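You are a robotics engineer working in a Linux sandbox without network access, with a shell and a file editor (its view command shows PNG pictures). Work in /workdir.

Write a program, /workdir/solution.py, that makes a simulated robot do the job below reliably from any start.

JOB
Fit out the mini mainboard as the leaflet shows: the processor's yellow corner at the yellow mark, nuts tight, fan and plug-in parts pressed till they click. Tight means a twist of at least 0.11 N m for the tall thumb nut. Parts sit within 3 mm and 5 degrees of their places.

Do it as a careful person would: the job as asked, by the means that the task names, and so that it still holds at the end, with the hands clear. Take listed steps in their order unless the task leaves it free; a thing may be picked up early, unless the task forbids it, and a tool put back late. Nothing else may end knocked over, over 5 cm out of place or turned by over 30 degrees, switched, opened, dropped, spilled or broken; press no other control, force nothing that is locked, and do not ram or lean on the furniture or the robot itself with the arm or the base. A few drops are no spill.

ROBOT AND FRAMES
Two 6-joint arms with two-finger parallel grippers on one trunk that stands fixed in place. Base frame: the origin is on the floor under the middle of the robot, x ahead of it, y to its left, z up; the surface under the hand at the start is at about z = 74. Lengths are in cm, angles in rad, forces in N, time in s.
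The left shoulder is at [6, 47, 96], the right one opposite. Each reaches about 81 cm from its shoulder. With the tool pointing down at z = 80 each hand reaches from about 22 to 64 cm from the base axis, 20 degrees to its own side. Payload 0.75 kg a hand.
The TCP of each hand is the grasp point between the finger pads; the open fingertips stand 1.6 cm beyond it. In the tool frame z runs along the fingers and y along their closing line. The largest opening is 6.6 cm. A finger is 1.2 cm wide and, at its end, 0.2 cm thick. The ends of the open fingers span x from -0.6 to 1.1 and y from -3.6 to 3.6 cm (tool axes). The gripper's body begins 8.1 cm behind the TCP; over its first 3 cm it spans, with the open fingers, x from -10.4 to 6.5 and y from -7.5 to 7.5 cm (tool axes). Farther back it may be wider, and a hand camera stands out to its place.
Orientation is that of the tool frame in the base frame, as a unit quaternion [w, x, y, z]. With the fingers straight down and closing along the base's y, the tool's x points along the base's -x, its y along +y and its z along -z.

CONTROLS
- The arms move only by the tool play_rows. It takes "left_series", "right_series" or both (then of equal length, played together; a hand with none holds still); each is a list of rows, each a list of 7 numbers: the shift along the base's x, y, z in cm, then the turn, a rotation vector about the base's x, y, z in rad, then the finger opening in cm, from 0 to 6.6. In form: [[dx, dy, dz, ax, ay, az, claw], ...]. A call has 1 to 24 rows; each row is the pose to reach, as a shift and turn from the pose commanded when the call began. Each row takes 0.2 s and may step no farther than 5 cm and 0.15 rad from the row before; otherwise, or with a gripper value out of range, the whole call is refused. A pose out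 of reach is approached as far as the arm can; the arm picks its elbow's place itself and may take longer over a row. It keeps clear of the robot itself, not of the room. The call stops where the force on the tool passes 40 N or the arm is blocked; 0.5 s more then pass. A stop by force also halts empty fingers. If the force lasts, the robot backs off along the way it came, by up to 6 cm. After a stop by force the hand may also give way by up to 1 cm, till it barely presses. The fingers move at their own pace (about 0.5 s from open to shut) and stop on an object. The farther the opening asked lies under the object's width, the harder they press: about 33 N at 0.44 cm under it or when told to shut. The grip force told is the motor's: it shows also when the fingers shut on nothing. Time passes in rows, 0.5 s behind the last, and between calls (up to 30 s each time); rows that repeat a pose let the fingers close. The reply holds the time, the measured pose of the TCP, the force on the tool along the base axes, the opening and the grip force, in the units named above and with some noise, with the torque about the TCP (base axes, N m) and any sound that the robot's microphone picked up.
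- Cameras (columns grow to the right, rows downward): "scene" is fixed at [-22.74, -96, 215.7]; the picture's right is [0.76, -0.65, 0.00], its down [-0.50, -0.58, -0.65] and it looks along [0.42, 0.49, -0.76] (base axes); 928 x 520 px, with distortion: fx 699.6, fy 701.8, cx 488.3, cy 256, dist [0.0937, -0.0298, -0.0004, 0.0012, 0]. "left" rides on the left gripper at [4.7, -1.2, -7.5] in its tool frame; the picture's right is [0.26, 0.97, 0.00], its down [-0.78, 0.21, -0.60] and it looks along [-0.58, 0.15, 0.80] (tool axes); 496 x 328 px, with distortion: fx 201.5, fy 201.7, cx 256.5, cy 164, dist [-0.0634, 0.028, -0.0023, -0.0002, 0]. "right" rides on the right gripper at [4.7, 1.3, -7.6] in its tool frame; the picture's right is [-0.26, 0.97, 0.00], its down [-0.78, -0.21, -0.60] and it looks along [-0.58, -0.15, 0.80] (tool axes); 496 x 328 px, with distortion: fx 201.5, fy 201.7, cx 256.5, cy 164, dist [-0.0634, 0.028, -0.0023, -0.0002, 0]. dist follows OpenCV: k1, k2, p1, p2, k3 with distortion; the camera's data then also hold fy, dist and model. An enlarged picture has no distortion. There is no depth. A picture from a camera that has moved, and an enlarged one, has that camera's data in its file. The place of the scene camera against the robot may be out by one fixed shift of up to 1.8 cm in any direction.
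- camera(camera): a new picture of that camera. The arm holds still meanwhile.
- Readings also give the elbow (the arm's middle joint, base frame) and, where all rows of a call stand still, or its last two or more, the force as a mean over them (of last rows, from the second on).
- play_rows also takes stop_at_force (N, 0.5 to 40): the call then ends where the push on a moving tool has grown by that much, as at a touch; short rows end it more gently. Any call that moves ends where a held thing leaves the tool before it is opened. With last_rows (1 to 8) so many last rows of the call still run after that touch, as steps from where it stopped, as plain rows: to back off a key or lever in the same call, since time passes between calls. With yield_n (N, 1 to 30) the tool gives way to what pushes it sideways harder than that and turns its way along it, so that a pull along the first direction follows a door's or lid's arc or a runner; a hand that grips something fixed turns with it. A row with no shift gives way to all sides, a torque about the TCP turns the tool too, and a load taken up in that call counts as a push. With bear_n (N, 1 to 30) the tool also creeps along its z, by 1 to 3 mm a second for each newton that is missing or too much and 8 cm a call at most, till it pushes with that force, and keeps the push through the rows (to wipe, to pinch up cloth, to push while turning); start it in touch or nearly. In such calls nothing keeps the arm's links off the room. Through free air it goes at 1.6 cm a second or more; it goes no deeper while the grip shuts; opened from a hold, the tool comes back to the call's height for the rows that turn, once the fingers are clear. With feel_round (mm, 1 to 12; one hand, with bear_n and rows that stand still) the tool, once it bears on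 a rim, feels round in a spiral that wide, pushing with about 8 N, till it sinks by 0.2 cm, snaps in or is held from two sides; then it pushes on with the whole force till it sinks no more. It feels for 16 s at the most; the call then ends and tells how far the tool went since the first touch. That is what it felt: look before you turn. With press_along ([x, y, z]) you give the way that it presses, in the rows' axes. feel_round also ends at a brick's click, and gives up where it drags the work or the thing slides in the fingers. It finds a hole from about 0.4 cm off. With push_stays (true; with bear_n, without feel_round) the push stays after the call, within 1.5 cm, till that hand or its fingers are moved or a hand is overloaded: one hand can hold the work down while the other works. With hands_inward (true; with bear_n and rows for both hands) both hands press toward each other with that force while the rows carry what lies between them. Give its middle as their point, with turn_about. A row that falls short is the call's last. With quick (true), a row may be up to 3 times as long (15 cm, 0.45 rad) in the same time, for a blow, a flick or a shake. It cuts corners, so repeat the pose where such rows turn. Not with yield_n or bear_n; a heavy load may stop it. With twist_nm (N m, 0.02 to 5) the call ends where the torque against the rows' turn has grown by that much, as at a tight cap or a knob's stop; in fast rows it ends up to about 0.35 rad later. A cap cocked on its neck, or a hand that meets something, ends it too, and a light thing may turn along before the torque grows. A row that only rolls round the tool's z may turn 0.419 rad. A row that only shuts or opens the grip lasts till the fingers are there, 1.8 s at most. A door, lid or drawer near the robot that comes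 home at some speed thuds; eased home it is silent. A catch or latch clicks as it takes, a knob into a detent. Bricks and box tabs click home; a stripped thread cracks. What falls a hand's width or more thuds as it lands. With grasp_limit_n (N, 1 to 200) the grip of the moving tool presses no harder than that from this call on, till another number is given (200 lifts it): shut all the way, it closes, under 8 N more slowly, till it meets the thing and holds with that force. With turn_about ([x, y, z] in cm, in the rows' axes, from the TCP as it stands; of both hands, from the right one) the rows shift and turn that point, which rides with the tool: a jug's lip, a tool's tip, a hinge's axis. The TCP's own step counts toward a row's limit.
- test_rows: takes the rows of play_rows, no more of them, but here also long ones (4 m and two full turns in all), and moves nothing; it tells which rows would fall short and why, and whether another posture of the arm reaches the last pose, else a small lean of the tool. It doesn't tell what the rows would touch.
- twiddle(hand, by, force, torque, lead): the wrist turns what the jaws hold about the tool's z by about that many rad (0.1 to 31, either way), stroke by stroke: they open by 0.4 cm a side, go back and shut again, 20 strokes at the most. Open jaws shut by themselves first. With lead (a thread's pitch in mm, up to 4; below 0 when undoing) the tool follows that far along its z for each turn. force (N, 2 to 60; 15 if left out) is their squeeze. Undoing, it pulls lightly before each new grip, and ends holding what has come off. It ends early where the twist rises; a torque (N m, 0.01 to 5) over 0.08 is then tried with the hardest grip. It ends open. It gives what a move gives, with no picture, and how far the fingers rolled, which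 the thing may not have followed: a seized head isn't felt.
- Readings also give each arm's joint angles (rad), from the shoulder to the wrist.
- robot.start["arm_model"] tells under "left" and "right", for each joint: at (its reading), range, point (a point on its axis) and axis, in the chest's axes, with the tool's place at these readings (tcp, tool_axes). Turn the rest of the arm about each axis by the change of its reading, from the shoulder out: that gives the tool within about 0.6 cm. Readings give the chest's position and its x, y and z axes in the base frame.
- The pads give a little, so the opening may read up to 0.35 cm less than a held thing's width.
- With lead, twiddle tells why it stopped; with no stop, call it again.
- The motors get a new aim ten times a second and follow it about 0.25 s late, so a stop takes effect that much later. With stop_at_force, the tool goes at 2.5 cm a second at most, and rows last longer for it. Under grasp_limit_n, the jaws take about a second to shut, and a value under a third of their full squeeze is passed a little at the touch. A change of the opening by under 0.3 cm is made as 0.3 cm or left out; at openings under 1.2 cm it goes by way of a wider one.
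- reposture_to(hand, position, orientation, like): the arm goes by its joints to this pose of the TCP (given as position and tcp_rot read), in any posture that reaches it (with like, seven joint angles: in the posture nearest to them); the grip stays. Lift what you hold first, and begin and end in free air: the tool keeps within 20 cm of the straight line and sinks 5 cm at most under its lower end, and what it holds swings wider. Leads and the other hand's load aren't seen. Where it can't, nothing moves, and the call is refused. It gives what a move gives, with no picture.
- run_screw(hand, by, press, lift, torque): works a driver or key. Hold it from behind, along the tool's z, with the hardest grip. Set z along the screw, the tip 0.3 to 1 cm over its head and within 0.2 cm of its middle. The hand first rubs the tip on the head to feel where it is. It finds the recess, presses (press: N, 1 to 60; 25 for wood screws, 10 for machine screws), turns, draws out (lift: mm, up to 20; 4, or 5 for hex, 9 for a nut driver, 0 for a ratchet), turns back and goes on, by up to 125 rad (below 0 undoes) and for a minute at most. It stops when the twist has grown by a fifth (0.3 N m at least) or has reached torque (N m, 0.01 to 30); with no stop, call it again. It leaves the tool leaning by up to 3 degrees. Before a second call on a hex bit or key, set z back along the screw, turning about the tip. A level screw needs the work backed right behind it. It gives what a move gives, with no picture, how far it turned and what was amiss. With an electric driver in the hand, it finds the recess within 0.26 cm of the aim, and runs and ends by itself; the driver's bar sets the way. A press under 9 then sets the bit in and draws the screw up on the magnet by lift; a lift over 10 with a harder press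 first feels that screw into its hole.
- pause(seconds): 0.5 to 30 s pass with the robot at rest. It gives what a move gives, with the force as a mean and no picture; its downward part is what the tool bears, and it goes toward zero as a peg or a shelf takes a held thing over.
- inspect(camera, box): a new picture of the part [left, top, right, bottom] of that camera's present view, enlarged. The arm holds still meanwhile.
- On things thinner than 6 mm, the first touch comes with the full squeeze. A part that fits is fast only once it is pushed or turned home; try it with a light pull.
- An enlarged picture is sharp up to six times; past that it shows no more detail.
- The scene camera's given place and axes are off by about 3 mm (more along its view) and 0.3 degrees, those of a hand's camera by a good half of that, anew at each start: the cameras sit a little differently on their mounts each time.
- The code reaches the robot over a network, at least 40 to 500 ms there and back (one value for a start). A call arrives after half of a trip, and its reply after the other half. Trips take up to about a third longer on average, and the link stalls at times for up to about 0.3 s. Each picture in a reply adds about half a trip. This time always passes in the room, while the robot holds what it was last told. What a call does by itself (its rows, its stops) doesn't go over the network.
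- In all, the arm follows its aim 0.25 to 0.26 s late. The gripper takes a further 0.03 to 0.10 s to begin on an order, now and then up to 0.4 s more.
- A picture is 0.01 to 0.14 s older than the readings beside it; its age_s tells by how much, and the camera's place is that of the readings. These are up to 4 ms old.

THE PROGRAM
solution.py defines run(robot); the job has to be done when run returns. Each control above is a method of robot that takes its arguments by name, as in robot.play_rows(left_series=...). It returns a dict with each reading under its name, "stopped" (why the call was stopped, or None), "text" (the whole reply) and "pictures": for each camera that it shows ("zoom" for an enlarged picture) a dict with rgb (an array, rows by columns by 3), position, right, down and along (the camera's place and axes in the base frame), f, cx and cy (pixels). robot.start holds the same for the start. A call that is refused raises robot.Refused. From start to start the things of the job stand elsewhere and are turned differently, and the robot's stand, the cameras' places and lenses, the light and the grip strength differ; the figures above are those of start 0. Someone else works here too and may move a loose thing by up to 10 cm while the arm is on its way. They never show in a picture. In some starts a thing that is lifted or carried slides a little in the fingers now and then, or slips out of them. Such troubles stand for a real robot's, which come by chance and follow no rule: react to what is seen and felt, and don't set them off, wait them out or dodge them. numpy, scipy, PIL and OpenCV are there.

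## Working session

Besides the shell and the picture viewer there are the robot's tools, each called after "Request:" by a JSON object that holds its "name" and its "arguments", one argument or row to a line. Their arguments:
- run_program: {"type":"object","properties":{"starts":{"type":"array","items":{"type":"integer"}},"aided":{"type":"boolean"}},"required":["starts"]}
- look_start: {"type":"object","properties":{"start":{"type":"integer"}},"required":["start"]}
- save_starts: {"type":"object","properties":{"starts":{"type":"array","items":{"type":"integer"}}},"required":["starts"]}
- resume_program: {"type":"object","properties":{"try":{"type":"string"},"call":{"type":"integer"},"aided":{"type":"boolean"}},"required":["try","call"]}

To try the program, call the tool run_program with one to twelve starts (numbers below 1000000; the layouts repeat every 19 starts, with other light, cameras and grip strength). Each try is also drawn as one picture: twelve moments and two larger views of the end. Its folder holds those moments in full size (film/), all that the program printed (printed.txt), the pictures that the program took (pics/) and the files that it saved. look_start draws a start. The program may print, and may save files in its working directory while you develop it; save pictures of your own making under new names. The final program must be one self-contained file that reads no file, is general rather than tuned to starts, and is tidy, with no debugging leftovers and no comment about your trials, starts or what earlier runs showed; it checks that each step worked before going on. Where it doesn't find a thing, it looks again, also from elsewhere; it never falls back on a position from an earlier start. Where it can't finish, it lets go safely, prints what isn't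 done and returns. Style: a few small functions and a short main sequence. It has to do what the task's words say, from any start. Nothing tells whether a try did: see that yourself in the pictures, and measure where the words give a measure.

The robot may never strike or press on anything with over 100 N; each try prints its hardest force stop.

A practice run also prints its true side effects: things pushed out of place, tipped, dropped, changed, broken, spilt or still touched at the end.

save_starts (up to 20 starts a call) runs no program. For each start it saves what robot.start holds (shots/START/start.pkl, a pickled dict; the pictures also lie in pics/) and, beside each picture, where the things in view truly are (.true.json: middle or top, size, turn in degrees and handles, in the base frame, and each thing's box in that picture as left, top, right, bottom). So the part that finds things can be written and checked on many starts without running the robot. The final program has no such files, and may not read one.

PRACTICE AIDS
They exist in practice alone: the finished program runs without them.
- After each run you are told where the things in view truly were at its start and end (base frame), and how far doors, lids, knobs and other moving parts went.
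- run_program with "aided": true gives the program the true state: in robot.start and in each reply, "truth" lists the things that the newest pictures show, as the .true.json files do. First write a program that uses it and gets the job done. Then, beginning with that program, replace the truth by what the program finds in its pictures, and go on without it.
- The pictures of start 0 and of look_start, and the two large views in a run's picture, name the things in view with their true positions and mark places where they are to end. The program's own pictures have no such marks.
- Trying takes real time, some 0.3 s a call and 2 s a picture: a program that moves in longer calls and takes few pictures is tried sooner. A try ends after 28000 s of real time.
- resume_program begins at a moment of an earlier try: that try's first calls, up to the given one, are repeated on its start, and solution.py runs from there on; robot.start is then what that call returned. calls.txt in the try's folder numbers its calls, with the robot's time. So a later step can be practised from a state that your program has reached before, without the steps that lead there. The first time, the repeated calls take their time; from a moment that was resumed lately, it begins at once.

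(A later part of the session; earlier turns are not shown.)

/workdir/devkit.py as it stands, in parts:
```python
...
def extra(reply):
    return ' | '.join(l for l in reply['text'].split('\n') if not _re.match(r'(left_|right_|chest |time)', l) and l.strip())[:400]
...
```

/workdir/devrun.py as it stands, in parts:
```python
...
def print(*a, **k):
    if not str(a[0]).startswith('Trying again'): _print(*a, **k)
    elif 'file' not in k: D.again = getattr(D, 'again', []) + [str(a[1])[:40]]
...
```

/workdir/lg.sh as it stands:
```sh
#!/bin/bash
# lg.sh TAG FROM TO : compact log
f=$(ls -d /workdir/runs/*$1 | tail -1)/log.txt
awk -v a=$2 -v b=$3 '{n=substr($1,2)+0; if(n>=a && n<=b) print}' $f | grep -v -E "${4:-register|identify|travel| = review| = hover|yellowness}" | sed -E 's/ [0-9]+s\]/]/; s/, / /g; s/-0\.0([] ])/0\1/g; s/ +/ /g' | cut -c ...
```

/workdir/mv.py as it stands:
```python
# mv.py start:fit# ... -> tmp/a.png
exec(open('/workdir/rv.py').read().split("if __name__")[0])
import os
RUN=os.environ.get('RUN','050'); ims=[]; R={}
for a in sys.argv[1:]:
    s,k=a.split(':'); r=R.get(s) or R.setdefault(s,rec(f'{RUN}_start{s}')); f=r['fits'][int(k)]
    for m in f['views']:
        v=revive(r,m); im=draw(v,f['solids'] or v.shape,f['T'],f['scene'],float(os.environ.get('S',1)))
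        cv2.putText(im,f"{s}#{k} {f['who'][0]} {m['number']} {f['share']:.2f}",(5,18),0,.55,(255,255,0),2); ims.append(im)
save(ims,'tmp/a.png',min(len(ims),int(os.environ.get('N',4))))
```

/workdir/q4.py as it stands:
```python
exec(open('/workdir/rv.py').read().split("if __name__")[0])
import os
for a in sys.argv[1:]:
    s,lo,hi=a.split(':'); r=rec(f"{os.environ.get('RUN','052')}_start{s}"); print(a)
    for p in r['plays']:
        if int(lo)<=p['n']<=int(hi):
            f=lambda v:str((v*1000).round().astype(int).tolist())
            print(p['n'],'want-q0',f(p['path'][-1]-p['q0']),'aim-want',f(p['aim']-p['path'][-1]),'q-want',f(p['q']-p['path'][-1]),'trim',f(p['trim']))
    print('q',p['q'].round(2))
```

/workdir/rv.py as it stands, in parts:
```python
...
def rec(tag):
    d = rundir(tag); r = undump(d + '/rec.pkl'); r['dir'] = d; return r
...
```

Request:
{"name": "run_program", "arguments": {
  "starts": [21,40,59,78,20,26,34,36,28,24,31,22],
  "aided": true
}}

```text
start 21: the program ran to its end; ended at 426 s after 284 calls; force stops 0; side effects: none; picture: runs/057_start21/film.png
truly, at the start (base frame, cm): green mainboard middle [52.6, 6.0, 76.0], turned -93.0 degrees; processor middle [43.0, 26.4, 75.7], turned -65.0 degrees; low cooler middle [53.2, 22.2, 75.5], turned -86.0 degrees; orange spacer middle [44.6, 32.3, 74.6], turned 66.0 degrees; orange spacer middle [66.5, 36.1, 74.6], turned 152.0 degrees; orange spacer middle [42.9, 41.9, 74.6], turned 2.0 degrees; orange spacer middle [40.1, 5.7, 74.6], turned -154.0 degrees; tall thumb nut middle [59.2, -7.9, 75.3], turned 165.0 degrees; tall thumb nut middle [61.2, -12.1, 76.4], turned -90.0 degrees; tall thumb nut middle [55.4, -16.9, 75.0], turned 53.0 degrees;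 tall thumb nut middle [56.9, -32.7, 75.0], turned 44.0 degrees; red memory module middle [47.7, -6.9, 76.2], turned -90.0 degrees; red memory module middle [47.7, -11.1, 76.2], turned -90.0 degrees; small fan middle [52.0, 34.0, 74.6], turned 107.0 degrees; blue drive middle [46.3, -23.6, 74.6], turned -2.0 degrees; gold heat sink middle [43.8, 19.8, 74.8], turned 152.0 degrees
truly, at the end (base frame, cm): green mainboard middle [52.5, 6.0, 76.0], turned -94.0 degrees; processor middle [43.0, 26.4, 75.7], turned -65.0 degrees; low cooler middle [53.2, 22.2, 75.5], turned -86.0 degrees; orange spacer middle [44.6, 32.3, 74.6], turned 66.0 degrees; orange spacer middle [66.5, 36.1, 74.6], turned 152.0 degrees; orange spacer middle [42.9, 41.9, 74.6], turned 2.0 degrees; orange spacer middle [40.1, 5.7, 74.6], turned -154.0 degrees; tall thumb nut middle [59.2, -7.9, 75.3], turned 165.0 degrees; tall thumb nut middle [61.2, -12.1, 76.4], turned -90.0 degrees; tall thumb nut middle [55.4, -16.9, 75.0], turned 53.0 degrees; tall thumb nut middle [56.9, -32.7, 75.0], turned 44.0 degrees; red memory module middle [52.9, -1.4, 77.2], turned -93.0 degrees; red memory module middle [53.0, 1.0, 77.2], turned -94.0 degrees; small fan middle [52.0, 34.0, 74.6], turned 107.0 degrees; blue drive middle [46.3, -23.6, 74.6], turned -2.0 degrees; gold heat sink middle [46.2, 3.8, 76.4], turned 86.0 degrees
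The board is fitted out.
setbacks [] gave up [] calls 284 min 11

start 40: the program ran to its end; ended at 372 s after 298 calls; force stops 0; side effects: none; picture: runs/057_start40/film.png
truly, at the start (base frame, cm): green mainboard middle [52.6, 6.0, 76.0], turned -93.0 degrees; processor middle [43.0, 26.4, 75.7], turned -65.0 degrees; low cooler middle [53.2, 22.2, 75.5], turned -86.0 degrees; orange spacer middle [44.6, 32.3, 74.6], turned 66.0 degrees; orange spacer middle [66.5, 36.1, 74.6], turned 152.0 degrees; orange spacer middle [42.9, 41.9, 74.6], turned 2.0 degrees; orange spacer middle [40.1, 5.7, 74.6], turned -154.0 degrees; tall thumb nut middle [59.2, -7.9, 75.3], turned 165.0 degrees; tall thumb nut middle [61.2, -12.1, 76.4], turned -90.0 degrees; tall thumb nut middle [55.4, -16.9, 75.0], turned 53.0 degrees; tall thumb nut middle [56.9, -32.7, 75.0], turned 44.0 degrees; red memory module middle [47.7, -6.9, 76.2], turned -90.0 degrees; red memory module middle [47.7, -11.1, 76.2], turned -90.0 degrees; small fan middle [52.0, 34.0, 74.6], turned 107.0 degrees; blue drive middle [46.3, -23.6, 74.6], turned -2.0 degrees; gold heat sink middle [43.8, 19.8, 74.8], turned 152.0 degrees
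truly, at the end (base frame, cm): green mainboard middle [52.6, 6.0, 76.0], turned -93.0 degrees; processor middle [43.0, 26.4, 75.7], turned -65.0 degrees; low cooler middle [53.2, 22.2, 75.5], turned -86.0 degrees; orange spacer middle [44.6, 32.3, 74.6], turned 66.0 degrees; orange spacer middle [66.5, 36.1, 74.6], turned 152.0 degrees; orange spacer middle [42.9, 41.9, 74.6], turned 2.0 degrees; orange spacer middle [40.1, 5.7, 74.6], turned -154.0 degrees; tall thumb nut middle [59.2, -7.9, 75.3], turned 165.0 degrees; tall thumb nut middle [61.2, -12.1, 76.4], turned -90.0 degrees; tall thumb nut middle [55.4, -16.9, 75.0], turned 53.0 degrees; tall thumb nut middle [56.9, -32.7, 75.0], turned 44.0 degrees; red memory module middle [53.1, 0.9, 77.2], turned -94.0 degrees; red memory module middle [53.0, -1.3, 77.2], turned -93.0 degrees; small fan middle [52.0, 34.0, 74.6], turned 107.0 degrees; blue drive middle [46.3, -23.6, 74.6], turned -2.0 degrees; gold heat sink middle [46.3, 3.8, 76.4], turned 87.0 degrees
The board is fitted out.
setbacks [] gave up [] calls 298 min 11

start 59: the program ran to its end; ended at 575 s after 502 calls; force stops 0; side effects: none; picture: runs/057_start59/film.png
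truly, at the start (base frame, cm): green mainboard middle [52.6, 6.0, 76.0], turned -93.0 degrees; processor middle [43.0, 26.4, 75.7], turned -65.0 degrees; low cooler middle [53.2, 22.2, 75.5], turned -86.0 degrees; orange spacer middle [44.6, 32.3, 74.6], turned 66.0 degrees; orange spacer middle [66.5, 36.1, 74.6], turned 152.0 degrees; orange spacer middle [42.9, 41.9, 74.6], turned 2.0 degrees; orange spacer middle [40.1, 5.7, 74.6], turned -154.0 degrees; tall thumb nut middle [59.2, -7.9, 75.3], turned 165.0 degrees; tall thumb nut middle [61.2, -12.1, 76.4], turned -90.0 degrees; tall thumb nut middle [55.4, -16.9, 75.0], turned 53.0 degrees; tall thumb nut middle [56.9, -32.7, 75.0], turned 44.0 degrees; red memory module middle [47.7, -6.9, 76.2], turned -90.0 degrees; red memory module middle [47.7, -11.1, 76.2], turned -90.0 degrees; small fan middle [52.0, 34.0, 74.6], turned 107.0 degrees; blue drive middle [46.3, -23.6, 74.6], turned -2.0 degrees; gold heat sink middle [43.8, 19.8, 74.8], turned 152.0 degrees
truly, at the end (base frame, cm): green mainboard middle [52.5, 6.0, 76.0], turned -94.0 degrees; processor middle [43.0, 26.4, 75.7], turned -65.0 degrees; low cooler middle [53.2, 22.2, 75.5], turned -86.0 degrees; orange spacer middle [44.6, 32.3, 74.6], turned 66.0 degrees; orange spacer middle [66.5, 36.1, 74.6], turned 152.0 degrees; orange spacer middle [42.9, 41.9, 74.6], turned 2.0 degrees; orange spacer middle [40.1, 5.7, 74.6], turned -154.0 degrees; tall thumb nut middle [59.2, -7.9, 75.3], turned 165.0 degrees; tall thumb nut middle [61.2, -12.1, 76.4], turned -90.0 degrees; tall thumb nut middle [55.4, -16.9, 75.0], turned 53.0 degrees; tall thumb nut middle [56.9, -32.7, 75.0], turned 44.0 degrees; red memory module middle [47.4,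 -7.3, 76.2], turned -90.0 degrees; red memory module middle [47.5, -13.3, 74.9], turned 89.0 degrees; small fan middle [52.0, 34.0, 74.6], turned 107.0 degrees; blue drive middle [46.3, -23.6, 74.6], turned -2.0 degrees; gold heat sink middle [46.2, 3.9, 76.4], turned 86.0 degrees
The board is fitted out.
setbacks ["the memory didn't get to its place over ", "the memory didn't get to its place over ", "the memory didn't get to its place over ", "the memory didn't get to its place over ", "the memory didn't get to its place over ", "the memory didn't get to its place over "] gave up ['memory', 'memory'] calls 502 min 16

start 78: the program ran to its end; ended at 616 s after 373 calls; force stops 0; side effects: none; picture: runs/057_start78/film.png
truly, at the start (base frame, cm): green mainboard middle [52.6, 6.1, 76.0], turned -93.0 degrees; processor middle [43.0, 26.4, 75.7], turned -65.0 degrees; low cooler middle [53.2, 22.3, 75.5], turned -86.0 degrees; orange spacer middle [44.6, 32.4, 74.6], turned 67.0 degrees; orange spacer middle [66.5, 36.1, 74.6], turned 152.0 degrees; orange spacer middle [42.8, 41.9, 74.6], turned 2.0 degrees; orange spacer middle [40.1, 5.7, 74.6], turned -154.0 degrees; tall thumb nut middle [59.2, -7.9, 75.3], turned 165.0 degrees; tall thumb nut middle [61.2, -12.1, 76.4], turned -90.0 degrees; tall thumb nut middle [55.4, -16.9, 75.0], turned 53.0 degrees; tall thumb nut middle [57.0, -32.7, 75.0], turned 44.0 degrees; red memory module middle [47.7, -6.9, 76.2], turned -90.0 degrees; red memory module middle [47.7, -11.1, 76.2], turned -90.0 degrees; small fan middle [51.9, 34.0, 74.6], turned 107.0 degrees; blue drive middle [46.3, -23.6, 74.6], turned -2.0 degrees; gold heat sink middle [43.8, 19.8, 74.8], turned 152.0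 degrees
truly, at the end (base frame, cm): green mainboard middle [52.8, 6.1, 76.0], turned -93.0 degrees; processor middle [43.0, 26.4, 75.7], turned -65.0 degrees; low cooler middle [53.2, 22.3, 75.5], turned -86.0 degrees; orange spacer middle [44.6, 32.4, 74.6], turned 67.0 degrees; orange spacer middle [66.5, 36.1, 74.6], turned 152.0 degrees; orange spacer middle [42.8, 41.9, 74.6], turned 2.0 degrees; orange spacer middle [40.1, 5.7, 74.6], turned -154.0 degrees; tall thumb nut middle [59.2, -7.9, 75.3], turned 165.0 degrees; tall thumb nut middle [61.2, -12.1, 76.4], turned -90.0 degrees; tall thumb nut middle [55.4, -16.9, 75.0], turned 53.0 degrees; tall thumb nut middle [57.0, -32.7, 75.0], turned 44.0 degrees; red memory module middle [53.4, 1.0, 77.2], turned -93.0 degrees; red memory module middle [53.3, -1.3, 77.2], turned -93.0 degrees; small fan middle [51.9, 34.0, 74.6], turned 107.0 degrees; blue drive middle [46.3, -23.6, 74.6], turned -2.0 degrees; gold heat sink middle [46.5, 3.7, 76.4], turned 88.0 degrees
The board is fitted out.
setbacks [] gave up [] calls 373 min 15

start 20: the program ran to its end; ended at 949 s after 725 calls; force stops 0; side effects: none; picture: runs/057_start20/film.png
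truly, at the start (base frame, cm): green mainboard middle [42.7, 7.2, 76.0], turned 1.0 degrees; processor middle [42.9, 22.3, 75.7], turned -107.0 degrees; low cooler middle [48.1, 32.6, 75.5], turned 84.0 degrees; orange spacer middle [30.2, 26.0, 74.6], turned 93.0 degrees; orange spacer middle [60.4, 39.0, 74.6], turned -14.0 degrees; orange spacer middle [30.0, 33.5, 74.6], turned -79.0 degrees; orange spacer middle [29.4, 21.7, 74.6], turned 93.0 degrees; tall thumb nut middle [46.4, -8.4, 75.0], turned 53.0 degrees; tall thumb nut middle [50.0, -16.4, 75.8], turned -71.0 degrees; tall thumb nut middle [57.6, -20.0, 75.0], turned 8.0 degrees; tall thumb nut middle [62.9, -26.3, 75.0], turned 103.0 degrees; red memory module middle [35.7, -5.9, 76.2], turned -101.0 degrees; red memory module middle [34.9, -10.0, 76.2], turned -101.0 degrees; small fan middle [36.1, 32.1, 74.6], turned -101.0 degrees; blue drive middle [42.3, -20.2, 74.6], turned -128.0 degrees; gold heat sink middle [32.9, -21.8, 74.8], turned -123.0 degrees
truly, at the end (base frame, cm): green mainboard middle [42.8, 7.6, 76.0], turned 3.0 degrees; processor middle [42.9, 22.3, 75.7], turned -107.0 degrees; low cooler middle [48.1, 32.6, 75.5], turned 84.0 degrees; orange spacer middle [30.2, 26.0, 74.6], turned 93.0 degrees; orange spacer middle [60.4, 39.0, 74.6], turned -14.0 degrees; orange spacer middle [30.0, 33.5, 74.6], turned -79.0 degrees; orange spacer middle [29.4, 21.7, 74.6], turned 93.0 degrees; tall thumb nut middle [46.4, -8.4, 75.0], turned 53.0 degrees; tall thumb nut middle [50.0, -16.4, 75.8], turned -71.0 degrees; red memory module middle [47.7, 8.7, 77.2], turned -177.0 degrees; red memory module middle [35.1, -10.2, 76.6], turned -102.0 degrees; small fan middle [36.1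, 32.1, 74.6], turned -101.0 degrees; blue drive middle [42.3, -20.2, 74.6], turned -128.0 degrees; gold heat sink middle [32.9, -21.8, 74.8], turned -123.0 degrees; purple radio module middle [51.6, -30.9, 74.7], turned 67.0 degrees; processor rest middle [42.9, 22.3, 74.7], turned -107.0 degrees
The board is fitted out.
setbacks ["the heat sink isn't where it was seen", "the heat sink isn't where it was seen", "the heat sink isn't where it was seen", "the memory didn't go in", "the memory didn't go in", "the memory didn't go in"] gave up ['heat sink', 'memory'] calls 725 min 24

start 26: the program ran to its end; ended at 471 s after 381 calls; force stops 0; side effects: none; picture: runs/057_start26/film.png
truly, at the start (base frame, cm): green mainboard middle [34.7, 5.3, 76.0], turned 0.0 degrees; processor middle [33.5, 20.9, 75.7], turned -104.0 degrees; low cooler middle [44.1, 21.6, 75.5], turned -74.0 degrees; orange spacer middle [50.9, 11.7, 74.6], turned 175.0 degrees; orange spacer middle [28.1, 33.0, 74.6], turned 13.0 degrees; orange spacer middle [48.4, 40.4, 74.6], turned 50.0 degrees; orange spacer middle [36.5, 32.9, 74.6], turned 144.0 degrees; tall thumb nut middle [51.4, -1.6, 75.0], turned -172.0 degrees; tall thumb nut middle [47.4, -6.5, 75.0], turned -80.0 degrees; tall thumb nut middle [62.9, -19.3, 75.0], turned -134.0 degrees; tall thumb nut middle [68.7, -19.3, 75.0], turned 82.0 degrees; red memory module middle [36.0, -9.4, 76.2], turned -85.0 degrees; red memory module middle [36.4, -13.6, 76.2], turned -85.0 degrees; small fan middle [49.9, 48.1, 74.6], turned -72.0 degrees; blue drive middle [65.1, -29.6, 74.6], turned -37.0 degrees; gold heat sink middle [52.2, -29.8, 74.8], turned 160.0 degrees
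truly, at the end (base frame, cm): green mainboard middle [34.7, 5.2, 76.0], turned 0.0 degrees; processor middle [33.5, 20.9, 75.7], turned -104.0 degrees; low cooler middle [44.1, 21.6, 75.5], turned -74.0 degrees; orange spacer middle [50.9, 11.7, 74.6], turned 175.0 degrees; orange spacer middle [28.1, 33.0, 74.6], turned 13.0 degrees; orange spacer middle [48.4, 40.4, 74.6], turned 50.0 degrees; orange spacer middle [36.5, 32.9, 74.6], turned 144.0 degrees; tall thumb nut middle [51.4, -1.6, 75.0], turned -172.0 degrees; tall thumb nut middle [47.7, -6.4, 75.0], turned 9.0 degrees; tall thumb nut middle [62.9, -19.3, 75.0], turned -134.0 degrees; red memory module middle [40.2, -6.9, 74.5], turned 94.0 degrees; red memory module middle [39.6, 6.0, 77.2], turned 180.0 degrees; small fan middle [49.9, 48.1, 74.6], turned -72.0 degrees; blue drive middle [65.1, -29.6, 74.6], turned -37.0 degrees; gold heat sink middle [37.3, -1.0, 76.4], turned 180.0 degrees; purple radio module middle [37.7, -26.6, 74.7], turned 37.0 degrees
The board is fitted out.
setbacks ["the memory didn't get to its place over ", "the memory didn't get to its place over ", "the memory didn't get to its place over ", "the memory didn't get down to the bench"] gave up ['memory'] calls 381 min 13

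start 34: the program ran to its end; ended at 440 s after 273 calls; force stops 0; side effects: none; picture: runs/057_start34/film.png
truly, at the start (base frame, cm): green mainboard middle [53.4, 0.7, 76.0], turned -89.0 degrees; processor middle [39.7, 11.4, 75.7], turned -95.0 degrees; low cooler middle [52.8, 17.9, 75.5], turned -83.0 degrees; orange spacer middle [40.0, 5.6, 74.6], turned 129.0 degrees; orange spacer middle [54.2, 27.0, 74.6], turned -120.0 degrees; orange spacer middle [45.5, 38.4, 74.6], turned 166.0 degrees; orange spacer middle [43.9, 24.5, 74.6], turned -94.0 degrees; tall thumb nut middle [56.3, -11.0, 75.0], turned -32.0 degrees; tall thumb nut middle [60.3, -21.2, 76.4], turned -86.0 degrees; tall thumb nut middle [48.5, -36.7, 75.0], turned -106.0 degrees; tall thumb nut middle [60.3, -39.9, 75.0], turned -6.0 degrees; red memory module middle [50.3, -13.9, 76.2], turned -92.0 degrees; red memory module middle [50.1, -18.1, 76.2], turned -92.0 degrees; small fan middle [61.4, 29.6, 74.6], turned -65.0 degrees; blue drive middle [71.9, -33.3, 74.6], turned 68.0 degrees; gold heat sink middle [40.1, -8.5, 74.8], turned -119.0 degrees
truly, at the end (base frame, cm): green mainboard middle [53.3, 0.7, 76.0], turned -89.0 degrees; processor middle [39.7, 11.4, 75.7], turned -95.0 degrees; low cooler middle [52.8, 17.9, 75.5], turned -83.0 degrees; orange spacer middle [40.0, 5.6, 74.6], turned 129.0 degrees; orange spacer middle [54.2, 27.0, 74.6], turned -120.0 degrees; orange spacer middle [45.5, 38.4, 74.6], turned 166.0 degrees; orange spacer middle [43.9, 24.5, 74.6], turned -94.0 degrees; tall thumb nut middle [56.3, -11.0, 75.0], turned -32.0 degrees; tall thumb nut middle [60.3, -39.9, 75.0], turned -6.0 degrees; red memory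 module middle [54.2, -6.7, 77.2], turned -89.0 degrees; red memory module middle [54.2, -4.4, 77.2], turned -89.0 degrees; small fan middle [61.4, 29.6, 74.6], turned -65.0 degrees; blue drive middle [71.9, -33.3, 74.6], turned 68.0 degrees; gold heat sink middle [47.2, -2.0, 76.4], turned -89.0 degrees; purple radio module middle [43.7, -40.9, 74.7], turned -77.0 degrees; purple keycap middle [37.0, 54.6, 74.5], turned -90.0 degrees
The board is fitted out.
setbacks [] gave up [] calls 273 min 12

start 36: the program ran to its end; ended at 393 s after 303 calls; force stops 0; side effects: none; picture: runs/057_start36/film.png
truly, at the start (base frame, cm): green mainboard middle [42.0, 7.2, 76.0], turned -92.0 degrees; processor middle [34.2, 26.3, 75.7], turned -84.0 degrees; low cooler middle [44.8, 25.7, 75.5], turned -143.0 degrees; orange spacer middle [34.2, 42.4, 74.6], turned -151.0 degrees; orange spacer middle [33.3, 31.6, 74.6], turned 134.0 degrees; orange spacer middle [57.3, 41.8, 74.6], turned -72.0 degrees; orange spacer middle [30.3, 20.5, 74.6], turned 30.0 degrees; tall thumb nut middle [47.3, -5.8, 75.0], turned 89.0 degrees; tall thumb nut middle [51.2, -8.6, 75.7], turned -123.0 degrees; tall thumb nut middle [51.1, -13.7, 75.7], turned -126.0 degrees; tall thumb nut middle [51.2, -21.7, 76.4], turned -90.0 degrees; red memory module middle [37.6, -6.1, 76.2], turned -82.0 degrees; red memory module middle [38.2, -10.3, 76.2], turned -82.0 degrees; small fan middle [46.7, 49.7, 74.6], turned -53.0 degrees; blue drive middle [36.9, -27.8, 74.6], turned 54.0 degrees; gold heat sink middle [35.8, -17.8, 74.8], turned -23.0 degrees
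truly, at the end (base frame, cm): green mainboard middle [41.9, 7.2, 76.0], turned -92.0 degrees; processor middle [34.2, 26.3, 75.7], turned -84.0 degrees; low cooler middle [44.8, 25.7, 75.5], turned -143.0 degrees; orange spacer middle [34.2, 42.4, 74.6], turned -151.0 degrees; orange spacer middle [33.3, 31.6, 74.6], turned 134.0 degrees; orange spacer middle [57.3, 41.8, 74.6], turned -72.0 degrees; orange spacer middle [30.3, 20.5, 74.6], turned 30.0 degrees; tall thumb nut middle [47.3, -5.8, 75.0], turned 89.0 degrees; tall thumb nut middle [51.2, -8.6, 75.7], turned -123.0 degrees; tall thumb nut middle [51.1, -13.7, 75.7], turned -126.0 degrees; tall thumb nut middle [51.2, -21.7, 76.4], turned -90.0 degrees; red memory module middle [42.5, -0.1, 77.2], turned -92.0 degrees; red memory module middle [42.5, 2.2, 77.2], turned -92.0 degrees; small fan middle [46.7, 49.7, 74.6], turned -53.0 degrees; blue drive middle [36.9, -27.8, 74.6], turned 54.0 degrees; gold heat sink middle [35.6, 4.8, 76.4], turned 88.0 degrees
The board is fitted out.
setbacks [] gave up [] calls 303 min 12

start 28: the program ran to its end; ended at 504 s after 363 calls; force stops 0; side effects: none; picture: runs/057_start28/film.png
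truly, at the start (base frame, cm): green mainboard middle [47.7, 3.3, 76.0], turned -91.0 degrees; processor middle [36.4, 17.0, 75.7], turned -91.0 degrees; low cooler middle [47.5, 21.5, 75.5], turned -93.0 degrees; orange spacer middle [33.7, 27.1, 74.6], turned -10.0 degrees; orange spacer middle [43.8, 30.2, 74.6], turned 173.0 degrees; orange spacer middle [37.5, 41.1, 74.6], turned 44.0 degrees; orange spacer middle [57.4, 16.0, 74.6], turned -144.0 degrees; tall thumb nut middle [50.1, -11.0, 75.0], turned -54.0 degrees; tall thumb nut middle [56.6, -19.7, 76.4], turned -93.0 degrees; tall thumb nut middle [53.5, -23.8, 75.2], turned 152.0 degrees; tall thumb nut middle [64.5, -28.9, 75.0], turned 133.0 degrees; red memory module middle [39.3, -15.1, 76.2], turned -92.0 degrees; red memory module middle [39.2, -19.3, 76.2], turned -92.0 degrees; small fan middle [53.7, 32.8, 74.6], turned -49.0 degrees; blue drive middle [43.3, -30.1, 74.6], turned -107.0 degrees; gold heat sink middle [34.1, 3.1, 74.8], turned 43.0 degrees
truly, at the end (base frame, cm): green mainboard middle [47.7, 3.3, 76.0], turned -91.0 degrees; processor middle [36.4, 17.0, 75.7], turned -91.0 degrees; low cooler middle [47.5, 21.5, 75.5], turned -93.0 degrees; orange spacer middle [33.7, 27.1, 74.6], turned -10.0 degrees; orange spacer middle [43.8, 30.2, 74.6], turned 173.0 degrees; orange spacer middle [37.5, 41.1, 74.6], turned 44.0 degrees; orange spacer middle [57.4, 16.0, 74.6], turned -144.0 degrees; tall thumb nut middle [50.1, -11.0, 75.0], turned -54.0 degrees; tall thumb nut middle [56.6, -19.7, 76.4], turned -93.0 degrees; tall thumb nut middle [53.5, -23.8, 75.2], turned 152.0 degrees; tall thumb nut middle [64.5, -28.9, 75.0], turned 133.0 degrees; red memory module middle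 [48.3, -4.0, 77.2], turned 88.0 degrees; red memory module middle [48.4, -1.8, 77.2], turned 88.0 degrees; small fan middle [53.7, 32.8, 74.6], turned -49.0 degrees; blue drive middle [43.3, -30.1, 74.6], turned -107.0 degrees; gold heat sink middle [41.5, 0.8, 76.4], turned 88.0 degrees
The board is fitted out.
setbacks [] gave up [] calls 363 min 15

start 24: the program ran to its end; ended at 392 s after 273 calls; force stops 0; side effects: none; picture: runs/057_start24/film.png
truly, at the start (base frame, cm): green mainboard middle [48.6, -1.4, 76.0], turned -90.0 degrees; processor middle [35.6, 12.4, 75.7], turned -78.0 degrees; low cooler middle [51.6, 15.7, 75.5], turned -86.0 degrees; orange spacer middle [43.4, 18.7, 74.6], turned -144.0 degrees; orange spacer middle [47.7, 29.0, 74.6], turned -48.0 degrees; orange spacer middle [36.9, 23.3, 74.6], turned 134.0 degrees; orange spacer middle [56.8, 32.1, 74.6], turned 65.0 degrees; tall thumb nut middle [56.2, -17.3, 76.4], turned -90.0 degrees; tall thumb nut middle [52.2, -21.2, 75.0], turned 25.0 degrees; tall thumb nut middle [51.6, -26.6, 74.9], turned 146.0 degrees; tall thumb nut middle [52.5, -32.1, 75.0], turned 122.0 degrees; red memory module middle [41.6, -19.4, 76.2], turned -79.0 degrees; red memory module middle [42.4, -23.6, 76.2], turned -79.0 degrees; small fan middle [48.2, 35.8, 74.6], turned 42.0 degrees; blue drive middle [38.9, -39.3, 74.6], turned -115.0 degrees; gold heat sink middle [65.3, -30.6, 74.8], turned 19.0 degrees
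truly, at the end (base frame, cm): green mainboard middle [48.6, -1.5, 76.0], turned -90.0 degrees; processor middle [35.6, 12.4, 75.7], turned -78.0 degrees; low cooler middle [51.6, 15.7, 75.5], turned -86.0 degrees; orange spacer middle [43.4, 18.7, 74.6], turned -144.0 degrees; orange spacer middle [47.7, 29.0, 74.6], turned -48.0 degrees; orange spacer middle [36.9, 23.3, 74.6], turned 134.0 degrees; orange spacer middle [56.8, 32.1, 74.6], turned 65.0 degrees; tall thumb nut middle [56.2, -17.3, 76.4], turned -90.0 degrees; tall thumb nut middle [52.2, -21.2, 75.0], turned 25.0 degrees; tall thumb nut middle [51.6, -26.6, 74.9], turned 146.0 degrees; tall thumb nut middle [52.5, -32.1, 75.0], turned 122.0 degrees; red memory module middle [49.4, -8.7, 77.2], turned 90.0 degrees; red memory module middle [49.4, -6.5, 77.2], turned -90.0 degrees; small fan middle [48.2, 35.8, 74.6], turned 42.0 degrees; blue drive middle [38.9, -39.3, 74.6], turned -115.0 degrees; gold heat sink middle [42.4, -4.1, 76.4], turned 90.0 degrees
The board is fitted out.
setbacks [] gave up [] calls 273 min 11

start 31: the program ran to its end; ended at 368 s after 326 calls; force stops 0; side effects: none; picture: runs/057_start31/film.png
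truly, at the start (base frame, cm): green mainboard middle [44.7, -11.4, 76.0], turned -89.0 degrees; processor middle [42.3, 4.2, 75.7], turned -67.0 degrees; low cooler middle [60.7, 20.1, 75.5], turned -145.0 degrees; orange spacer middle [48.9, 6.6, 74.6], turned 31.0 degrees; orange spacer middle [46.7, 29.6, 74.6], turned 133.0 degrees; orange spacer middle [43.5, 19.2, 74.6], turned -32.0 degrees; orange spacer middle [50.7, 19.1, 74.6], turned 108.0 degrees; tall thumb nut middle [54.9, -27.8, 75.8], turned 36.0 degrees; tall thumb nut middle [56.2, -32.1, 76.4], turned -90.0 degrees; tall thumb nut middle [48.6, -35.1, 75.0], turned 161.0 degrees; tall thumb nut middle [42.8, -44.8, 75.0], turned -77.0 degrees; red memory module middle [43.2, -27.9, 76.2], turned -93.0 degrees; red memory module middle [43.0, -32.1, 76.2], turned -93.0 degrees; small fan middle [44.3, 12.5, 74.6], turned -127.0 degrees; blue drive middle [66.3, -41.6, 74.6], turned -10.0 degrees; gold heat sink middle [42.4, -37.8, 74.8], turned 135.0 degrees
truly, at the end (base frame, cm): green mainboard middle [44.6, -11.4, 76.0], turned -90.0 degrees; processor middle [42.3, 4.2, 75.7], turned -67.0 degrees; low cooler middle [60.7, 20.1, 75.5], turned -145.0 degrees; orange spacer middle [48.9, 6.6, 74.6], turned 31.0 degrees; orange spacer middle [46.7, 29.6, 74.6], turned 133.0 degrees; orange spacer middle [43.5, 19.2, 74.6], turned -32.0 degrees; orange spacer middle [50.7, 19.1, 74.6], turned 108.0 degrees; tall thumb nut middle [54.9, -27.8, 75.8], turned 36.0 degrees; tall thumb nut middle [56.2, -32.1, 76.4], turned -90.0 degrees; tall thumb nut middle [48.6, -35.1, 75.0], turned 161.0 degrees; tall thumb nut middle [42.8, -44.8, 75.0], turned -77.0 degrees; red memory module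 middle [45.4, -16.4, 77.2], turned -89.0 degrees; red memory module middle [45.5, -18.7, 77.2], turned -90.0 degrees; small fan middle [44.3, 12.5, 74.6], turned -127.0 degrees; blue drive middle [66.3, -41.6, 74.6], turned -10.0 degrees; gold heat sink middle [38.4, -14.1, 76.4], turned -89.0 degrees
The board is fitted out.
setbacks ['no memory was found'] gave up [] calls 326 min 12

start 22: the program ran to its end; ended at 353 s after 284 calls; force stops 0; side effects: none; picture: runs/057_start22/film.png
truly, at the start (base frame, cm): green mainboard middle [37.5, -0.7, 76.0], turned -84.0 degrees; processor middle [31.1, 18.0, 75.7], turned -71.0 degrees; low cooler middle [41.1, 16.9, 75.5], turned -9.0 degrees; orange spacer middle [24.9, 1.3, 74.6], turned -104.0 degrees; orange spacer middle [24.1, 10.8, 74.6], turned -150.0 degrees; orange spacer middle [31.9, 24.6, 74.6], turned -136.0 degrees; orange spacer middle [29.9, 28.7, 74.6], turned -167.0 degrees; tall thumb nut middle [43.4, -16.9, 75.0], turned -93.0 degrees; tall thumb nut middle [46.2, -22.1, 76.4], turned -90.0 degrees; tall thumb nut middle [52.0, -28.8, 75.0], turned 164.0 degrees; tall thumb nut middle [57.8, -34.0, 75.0], turned 10.0 degrees; red memory module middle [32.8, -16.2, 76.2], turned -86.0 degrees; red memory module middle [33.0, -20.3, 76.2], turned -86.0 degrees; small fan middle [41.8, 27.0, 74.6], turned -61.0 degrees; blue drive middle [28.2, -37.5, 74.6], turned -7.0 degrees; gold heat sink middle [53.8, -38.9, 74.8], turned -92.0 degrees
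truly, at the end (base frame, cm): green mainboard middle [37.4, -0.8, 76.0], turned -84.0 degrees; processor middle [31.1, 18.0, 75.7], turned -71.0 degrees; low cooler middle [41.1, 16.9, 75.5], turned -9.0 degrees; orange spacer middle [24.9, 1.3, 74.6], turned -104.0 degrees; orange spacer middle [24.1, 10.8, 74.6], turned -150.0 degrees; orange spacer middle [31.9, 24.6, 74.6], turned -136.0 degrees; orange spacer middle [29.9, 28.7, 74.6], turned -167.0 degrees; tall thumb nut middle [43.4, -16.9, 75.0], turned -93.0 degrees; tall thumb nut middle [46.2, -22.1, 76.4], turned -90.0 degrees; tall thumb nut middle [52.0, -28.8, 75.0], turned 164.0 degrees; tall thumb nut middle [57.8, -34.0, 75.0], turned 10.0 degrees; red memory module middle [38.7, -5.6, 77.2], turned -84.0 degrees; red memory module middle [39.0, -8.0, 77.2], turned -84.0 degrees; small fan middle [41.8, 27.0, 74.6], turned -61.0 degrees; blue drive middle [28.2, -37.5, 74.6], turned -7.0 degrees; gold heat sink middle [31.5, -4.0, 76.4], turned -84.0 degrees
The board is fitted out.
setbacks [] gave up [] calls 284 min 10
```

```bash
cd /workdir; export RUN=057; for s in 59 26 20; do echo == $s; grep -E "======|!!|\*\*|put |settle.*(^| )-?[1-9]\.[0-9]+[],]|settle.*0\.[4-9][0-9]*[],]" runs/057_start$s/log.txt | grep -v -E "spacer|nut|cooler|fan|radio|drive|processor" | sed -E 's/ [0-9]+s\]/]/; s/ +/ /g' | cut -c1-130 | head -24; done
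```

```text
== 59
[0] ====== prepare cpu 1 07:00:49
[58] ====== fit_part heat sink cpu 22 07:02:56
[124] put left False -> (True <46.31 3.77 75.50 y87 t0>)
[162] ** heard: snap
[169] ====== fit_part memory cpu 61 07:08:00
[188] put right False -> (True <53.16 0.97 75.50 y86 t0>)
[287] settle right <51.61 0.97 80.50 y-3 t29> 0.150 -> [-0.767, -0.648, -1.126]
[287] !! peck Setback the memory didn't get to its place over the seat
[293] put right False -> (False <47.75 -11.18 74.59 y90 t0>)
[328] put right False -> (True <53.15 0.97 75.50 y86 t0>)
[346] settle right <51.59 0.92 80.10 y-4 t39> 0.150 -> [-0.552, -0.7, -1.042]
[346] !! peck Setback the memory didn't get to its place over the seat
[352] put right True -> (True <53.04 0.96 75.50 y86 t0>)
[370] settle right <51.57 0.89 80.22 y-5 t35> 0.150 -> [-0.595, -0.475, -0.859]
[370] !! peck Setback the memory didn't get to its place over the seat
[391] ====== fit_part memory cpu 77 07:13:26
[418] put right False -> (True <52.89 -1.41 75.50 y86 t0>)
[436] settle right <51.37 -1.47 80.24 y-5 t30> 0.150 -> [-0.443, -0.462, -0.575]
[436] !! peck Setback the memory didn't get to its place over the seat
[441] put right False -> (True <52.83 -1.38 75.50 y86 t0>)
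[459] settle right <51.46 -1.43 80.48 y-5 t29> 0.150 -> [-0.505, -0.52, -0.878]
[459] !! peck Setback the memory didn't get to its place over the seat
[464] put right True -> (True <52.83 -1.38 75.50 y86 t0>)
[482] settle right <51.46 -1.39 80.53 y-5 t29> 0.150 -> [-0.55, -0.387, -0.753]
== 26
[0] ====== prepare cpu 0 07:00:04
[58] ====== fit_part heat sink cpu 26 07:02:33
[124] put right False -> (True <37.30 -0.76 75.50 y-179 t0>)
[159] ** heard: snap
[166] ====== fit_part memory cpu 65 07:07:34
[179] put right False -> (True <39.35 6.11 75.50 y1 t0>)
[221] ** right hand out of reach, approached as far as the arm can: row 2 (row 2: joint 2 at its end (1 is at the shoulder); short
[228] ====== fit_part memory cpu 72 07:09:10
[255] put right False -> (True <41.77 6.11 75.50 y-180 t0>)
[273] settle right <41.80 5.36 80.34 y-89 t19> 0.150 -> [-0.054, 0.001, 0.675]
[273] !! peck Setback the memory didn't get to its place over the seat
[279] put right False -> (True <41.90 6.06 75.50 y-179 t0>)
[297] settle right <41.82 5.35 80.33 y-89 t19> 0.150 -> [-0.087, -0.043, 0.552]
[297] !! peck Setback the memory didn't get to its place over the seat
[303] put right True -> (True <41.91 6.05 75.50 y-179 t0>)
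[343] settle right <41.82 5.27 80.34 y-90 t18> 0.150 -> [-0.026, 0.212, 1.156]
[343] !! peck Setback the memory didn't get to its place over the seat
[360] !! lay_down Setback the memory didn't get down to the bench
[381] ====== g cpu 85 07:13:30
== 20
[0] ====== prepare cpu 1 07:00:52
[58] ====== fit_part heat sink cpu 25 07:03:15
[116] !! review Setback the heat sink isn't where it was seen
[180] !! review Setback the heat sink isn't where it was seen
[244] !! review Setback the heat sink isn't where it was seen
[251] ====== fit_part memory cpu 110 07:11:03
[326] put left False -> (True <48.11 7.59 75.50 y0 t0>)
[352] ** heard: snap
[359] ====== fit_part memory cpu 125 07:14:15
[380] put left False -> (True <50.48 7.53 75.50 y0 t0>)
[493] !! plug Setback the memory didn't go in
[499] put left False -> (True <50.28 7.75 75.50 y0 t0>)
[610] !! plug Setback the memory didn't go in
[616] put left True -> (True <50.36 8.09 75.50 y1 t0>)
[708] !! plug Setback the memory didn't go in
[725] ====== g cpu 147 07:25:21
```

```bash
cd /workdir; export RUN=057; ./lg.sh 057_start26 179 273 "register|travel| = review| = hover|fit#|line_up|misplace" | cut -c1-150 | head -60; python3 q4.py 26:264:273 | cut -c1-150; python3 q4.py 59:278:287 | cut -c1-150
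```

```text
[179] = fetch right
[179] put right False -> (True <39.35 6.11 75.50 y1 t0>)
[179] plug right memory <5.00 0.80 1.50 y0 t0>
[188] fingertips right -> [-0.017 0.095 2.136]
[189] settle right <39.28 5.09 80.45 y90 t11> 0.150 -> [0.036 -0.004 -0.144]
[192] peck right <39.39 5.68 75.83 y1 t3> 0.070 <0.00 6.65 0.00 y0 t0> -> [-0.318 0.074 -0.014]
[194] push [-0.046 4.0 -6.015] moved [-0.01 -0.03 -0.25] [4.71 0.81 1.51] slant -3.7 read [1.5 -0.2 4.2] HEARD
[195] push [0 0 -7.0] moved [0 -0.07 -0.18] [4.71 0.73 1.32] slant -3.8 read [2.5 3.4 9.8] HEARD
[195] tuck right <39.38 6.12 75.46 y1 t0> 0.070 -> True
[204] fingertips right -> [-0.011 0.056 2.152]
[205] settle right <39.30 5.14 80.51 y90 t7> 0.150 -> [0.08 -0.142 -0.138]
[211] peck right <39.41 5.66 75.83 y1 t3> 0.061 <0.00 6.65 0.00 y0 t0> -> [0.046 -0.019 -0.018]
[213] push [-0.048 4.0 -6.019] moved [0.04 -0.01 -0.08] [5.1 0.81 1.95] slant -3.4 read [2.6 0.9 7.6] HEARD
[214] push [0 0 -7.0] moved [0.02 -0.02 -0.09] [5.12 0.79 1.86] slant -3.4 read [1.0 4.0 9.1] HEARD
[214] tuck right <39.41 6.10 75.46 y1 t0> 0.061 -> True
[219] push [0 0 -12.0] moved [0.11 -0.03 -0.1] [5.12 0.84 1.79] slant -3.1 read [0.7 0.8 10.7] 
[220] push [0 0 -17.0] moved [-0.03 -0.01 -0.03] [5.1 0.84 1.76] slant -3.0 read [-2.1 -2.9 17.4] 
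[221] ** right hand out of reach approached as far as the arm can: row 2 (row 2: joint 2 at its end (1 is at the shoulder); short by 0.9 cm and 0.017 
[221] push [0 0 -21.0] moved [-0.01 -0.11 -0.37] [5.09 0.71 1.39] slant -3.3 read [-2.1 -3.5 19.0] HEARD
[221] press right (12 17 21 25) <39.37 5.68 79.55 y90 t7> -> True
[222] push [0 0 -4.0] moved [-0.02 -0.04 0.02] [5.09 0.7 1.41] slant -3.0 read [0.2 1.0 -3.6] HEARD
[223] grip right 1.47 -> 1.47 0.0
[224] let_go right 4 -> memory
[224] inspect right memory 0
[228] = inspect -0.028
[228] = plug -0.028
[228] ====== fit_part memory cpu 72 07:09:10
[228] fetch memory
[228] hover memory
[231] grip right 3.68 -> 3.68 0.0
[231] review right memory
[234] grip right 2.38 -> 2.37 0.0
[242] settle right <35.72 -9.46 80.65 y-174 t22> 0.200 -> [-0.192 0.098 -0.032]
[243] straddle right <35.70 -9.44 78.29 y-174 t22> 1.255
[253] settle right <35.70 -9.44 78.29 y-174 t22> 0.090 -> [-0.189 0.119 -0.007]
[254] grip right 0 -> 0.57 33.2
[255] = fetch right
[255] put right False -> (True <41.77 6.11 75.50 y-180 t0>)
[255] plug right memory <7.30 0.80 1.50 y180 t0>
[264] fingertips right -> [-0.002 0.058 1.829]
[273] settle right <41.80 5.36 80.34 y-89 t19> 0.150 -> [-0.054 0.001 0.675]
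[273] !! peck Setback the memory didn't get to its place over the seat
[273] withdraw 
26:264:273
265 want-q0 [0, -11, 50, -14, -31, 1] aim-want [0, -42, -2, -3, -3, 2] q-want [-1, 3, -40, -10, 55, 12] trim [0, 0, 0, 0, 0, 0]
266 want-q0 [1, -13, 34, 8, -39, -7] aim-want [2, -43, 18, 8, -28, -11] q-want [-2, 17, -41, -8, 39, 6] trim [1, -1, 20, 5, -25, -6]
267 want-q0 [2, -6, 47, 10, -56, -10] aim-want [3, -43, 18, 8, -28, -11] q-want [-1, 4, -42, -10, 41, 8] trim [1, -1, 20, 5, -25, -6]
268 want-q0 [1, -15, 36, 8, -24, -3] aim-want [3, -45, 23, 13, -28, -15] q-want [-1, 15, -37, -1, 41, 2] trim [1, -3, 25, 10, -25, -10]
269 want-q0 [1, -4, 43, 3, -57, -6] aim-want [2, -45, 23, 13, -28, -15] q-want [-1, 3, -40, -1, 41, 5] trim [1, -3, 25, 10, -25, -10]
270 want-q0 [1, -14, 34, -1, -25, -1] aim-want [3, -47, 23, 10, -28, -13] q-want [-1, 13, -32, 2, 38, -3] trim [1, -5, 25, 11, -25, -12]
271 want-q0 [1, -2, 38, 0, -54, -1] aim-want [4, -42, 23, 10, -28, -14] q-want [-1, 3, -30, 0, 35, 3] trim [1, -5, 25, 11, -25, -12]
272 want-q0 [1, -14, 24, -2, -19, 1] aim-want [3, -48, 23, 9, -28, -11] q-want [-1, 10, -29, 2, 42, -4] trim [2, -7, 25, 11, -25, -13]
273 want-q0 [1, 0, 35, 0, -58, -1] aim-want [3, -30, 23, 10, -28, -15] q-want [0, -1, -22, 0, 31, 2] trim [2, -7, 25, 11, -25, -13]
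q [ 0.51 -0.53  2.28 -0.09  1.21  0.54]
59:278:287
279 want-q0 [-22, 112, -257, 88, 135, -129] aim-want [-6, -2, -24, 3, 4, -8] q-want [11, -92, 203, -13, -98, 51] trim [-1, 8, -6, 0, 4, -3]
280 want-q0 [-11, 91, -226, 16, 121, -62] aim-want [-12, 15, -43, 10, 25, -30] q-want [10, -86, 206, -7, -89, 37] trim [-7, 25, -25, 7, 25, -25]
281 want-q0 [-10, 88, -183, 4, 67, -26] aim-want [-12, 15, -43, 10, 25, -30] q-want [8, -85, 180, -4, -76, 24] trim [-7, 25, -25, 7, 25, -25]
282 want-q0 [-8, 84, -204, 6, 98, -35] aim-want [-16, 15, -43, 11, 25, -30] q-want [4, -84, 212, -5, -99, 35] trim [-11, 25, -25, 8, 25, -25]
283 want-q0 [-4, 85, -188, 2, 76, -24] aim-want [-16, 15, -43, 10, 25, -30] q-want [-1, -82, 195, -3, -77, 26] trim [-11, 25, -25, 8, 25, -25]
284 want-q0 [1, 80, -218, 6, 100, -37] aim-want [-9, 15, -43, 13, 25, -30] q-want [-1, -78, 192, -3, -76, 33] trim [-10, 25, -25, 10, 25, -25]
285 want-q0 [1, 79, -168, 0, 54, -22] aim-want [-8, 15, -43, 10, 25, -30] q-want [-1, -76, 171, 0, -69, 23] trim [-10, 25, -25, 10, 25, -25]
286 want-q0 [1, 75, -195, 3, 92, -34] aim-want [-7, 15, -43, 13, 25, -30] q-want [1, -71, 192, -6, -80, 32] trim [-10, 25, -25, 10, 25, -25]
287 want-q0 [-1, 73, -169, 3, 57, -21] aim-want [-11, 15, -43, 13, 25, -30] q-want [1, -70, 171, 0, -65, 21] trim [-10, 25, -25, 10, 25, -25]
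q [ 0.52 -0.56  2.23 -0.11  1.32  0.51]
```

```bash
cd /workdir; export RUN=057; cat > t47.py <<'EOF'
exec(open('/workdir/rv.py').read().split("if __name__")[0])
import os
for a in sys.argv[1:]:
    s,*ns=a.split(':'); r=rec(f"{os.environ['RUN']}_start{s}"); print(s,[h.offsets.round(3).tolist() for h in r['world'].hands])
    for p in r['plays']:
        if str(p['n']) in ns:
            l=next(l for l in r['log'] if l[0]==p['n']); print(p['n'],'q',p['q'].round(3),'want',p['path'][-1].round(3),'aim',p['aim'].round(3),l[3][p['side']+'_force'],extra(l[3])[:200] if 'text' in l[3] else '')
EOF
python3 t47.py 26:189:259:265:267:273:253 59:279:287:346:436 21:230:231; ./lg.sh 057_start26 255 264 | grep -E "fit_about" | head; python3 mv.py 26:$(./lg.sh 057_start26 255 264 | grep "fit_about memory" | head -1 | sed -E 's/.*fit#([0-9]+).*/\1/')
```

```text
26 [[0.007, 0.002, -0.003, -0.009, 0.018, 0.016], [-0.002, 0.008, -0.005, 0.001, 0.015, -0.034]]
189 q [0.97 1.06 0.69 0.12 1.22 2.53] want [0.97 1.05 0.69 0.12 1.22 2.53] aim [0.97 1.04 0.68 0.11 1.22 2.54] [-4.3, -6.4, -0.3] right joints allow a turn about the tool's z of: [0.524, -5.585]
253 q [ 1.03  0.57  1.76 -0.51  0.61  1.33] want [ 1.03  0.57  1.76 -0.53  0.61  1.36] aim [ 1.04  0.59  1.77 -0.56  0.6   1.39] [-0.4, 1.0, 0.9] right joints allow a turn about the tool's z of: [1.745, -4.363]
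265 q [ 0.91  1.05  0.7   0.22  1.15 -0.72] want [ 0.91  1.04  0.74  0.23  1.09 -0.73] aim [ 0.91  1.    0.74  0.23  1.09 -0.72] [-1.7, -2.0, -1.9] right joints allow a turn about the tool's z of: [3.665, -2.269]
267 q [ 0.91  1.05  0.7   0.22  1.13 -0.72] want [ 0.91  1.04  0.74  0.23  1.09 -0.73] aim [ 0.91  1.    0.76  0.24  1.06 -0.74] [2.9, 3.4, -0.5] right joints allow a turn about the tool's z of: [3.665, -2.269]
273 q [ 0.91  1.04  0.72  0.23  1.12 -0.72] want [ 0.91  1.04  0.74  0.23  1.09 -0.73] aim [ 0.91  1.01  0.77  0.24  1.06 -0.74] [2.3, 3.6, -1.3] right joints allow a turn about the tool's z of: [3.665, -2.269]
59 [[0.015, -0.001, 0.001, -0.033, 0.01, -0.02], [0.0, 0.001, -0.001, 0.007, -0.006, 0.018]]
279 q [ 0.94  1.2   0.5  -0.45  1.2  -2.06] want [ 0.93  1.29  0.3  -0.44  1.3  -2.11] aim [ 0.93  1.29  0.27 -0.44  1.3  -2.12] [-3.8, -2.1, 0.7] right joints allow a turn about the tool's z of: [5.061, -0.873]
287 q [ 0.93  1.22  0.47 -0.44  1.23 -2.09] want [ 0.93  1.29  0.3  -0.44  1.3  -2.11] aim [ 0.92  1.31  0.26 -0.43  1.32 -2.14] [-4.8, -6.4, 0.9] right joints allow a turn about the tool's z of: [5.061, -0.873]
346 q [ 0.97  1.12  0.74 -0.69  1.03 -1.83] want [ 0.97  1.13  0.7  -0.69  1.03 -1.84] aim [ 0.96  1.15  0.66 -0.68  1.05 -1.86] [-4.2, -6.4, 0.6] right joints allow a turn about the tool's z of: [4.887, -1.222]
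436 q [ 0.92  1.06  0.79 -0.5   1.06 -1.97] want [ 0.92  1.07  0.76 -0.49  1.07 -1.97] aim [ 0.9   1.08  0.71 -0.49  1.09 -1.99] [-0.6, -1.5, 0.7] right joints allow a turn about the tool's z of: [4.887, -1.047]
21 [[0.016, 0.0, -0.001, -0.033, 0.01, -0.02], [-0.001, -0.003, 0.005, 0.006, -0.008, 0.019]]
[264] fit#136 fit_about memory [262 263] share 0.69 moved [0 -0.01 0.08] [1.1 0.4 0]
[264] fit#137 fit_about memory [262 263] share 0.69 moved [0.02 -0.04 0.65] [1.1 0.4 -0.2]
[264] fit#138 fit_about memory [262 263] share 0.67 moved [0.01 0.54 0.06] [1.4 0.4 -0.5]
[264] fit#139 fit_about memory [262 263] share 0.71 moved [-0.02 -0.53 0.11] [0.5 0.4 0.7]
[264] fit#140 fit_about memory [262 263] share 0.51 moved [-0.01 0.19 0.11] [0.6 0.4 0.4]
[264] fit#141 fit_about memory [262 263] share 0.42 moved [-0.01 -0.09 0.04] [0.6 0.5 0.5]
[264] fit#142 fit_about memory [262 263] share 0.50 moved [-0.01 0.14 0.13] [0.4 0.5 0.5]
[264] fit#143 fit_about memory [262 263] share 0.38 moved [0 -0.19 0.02] [0.7 0.5 0.3]
[264] fit#144 fit_about memory [262 263] share 0.48 moved [-0.01 0.22 0.14] [0.3 0.5 0.5]
[264] fit#145 fit_about memory [262 263] share 0.37 moved [0 -0.07 -0.01] [0.8 0.4 0.3]
```

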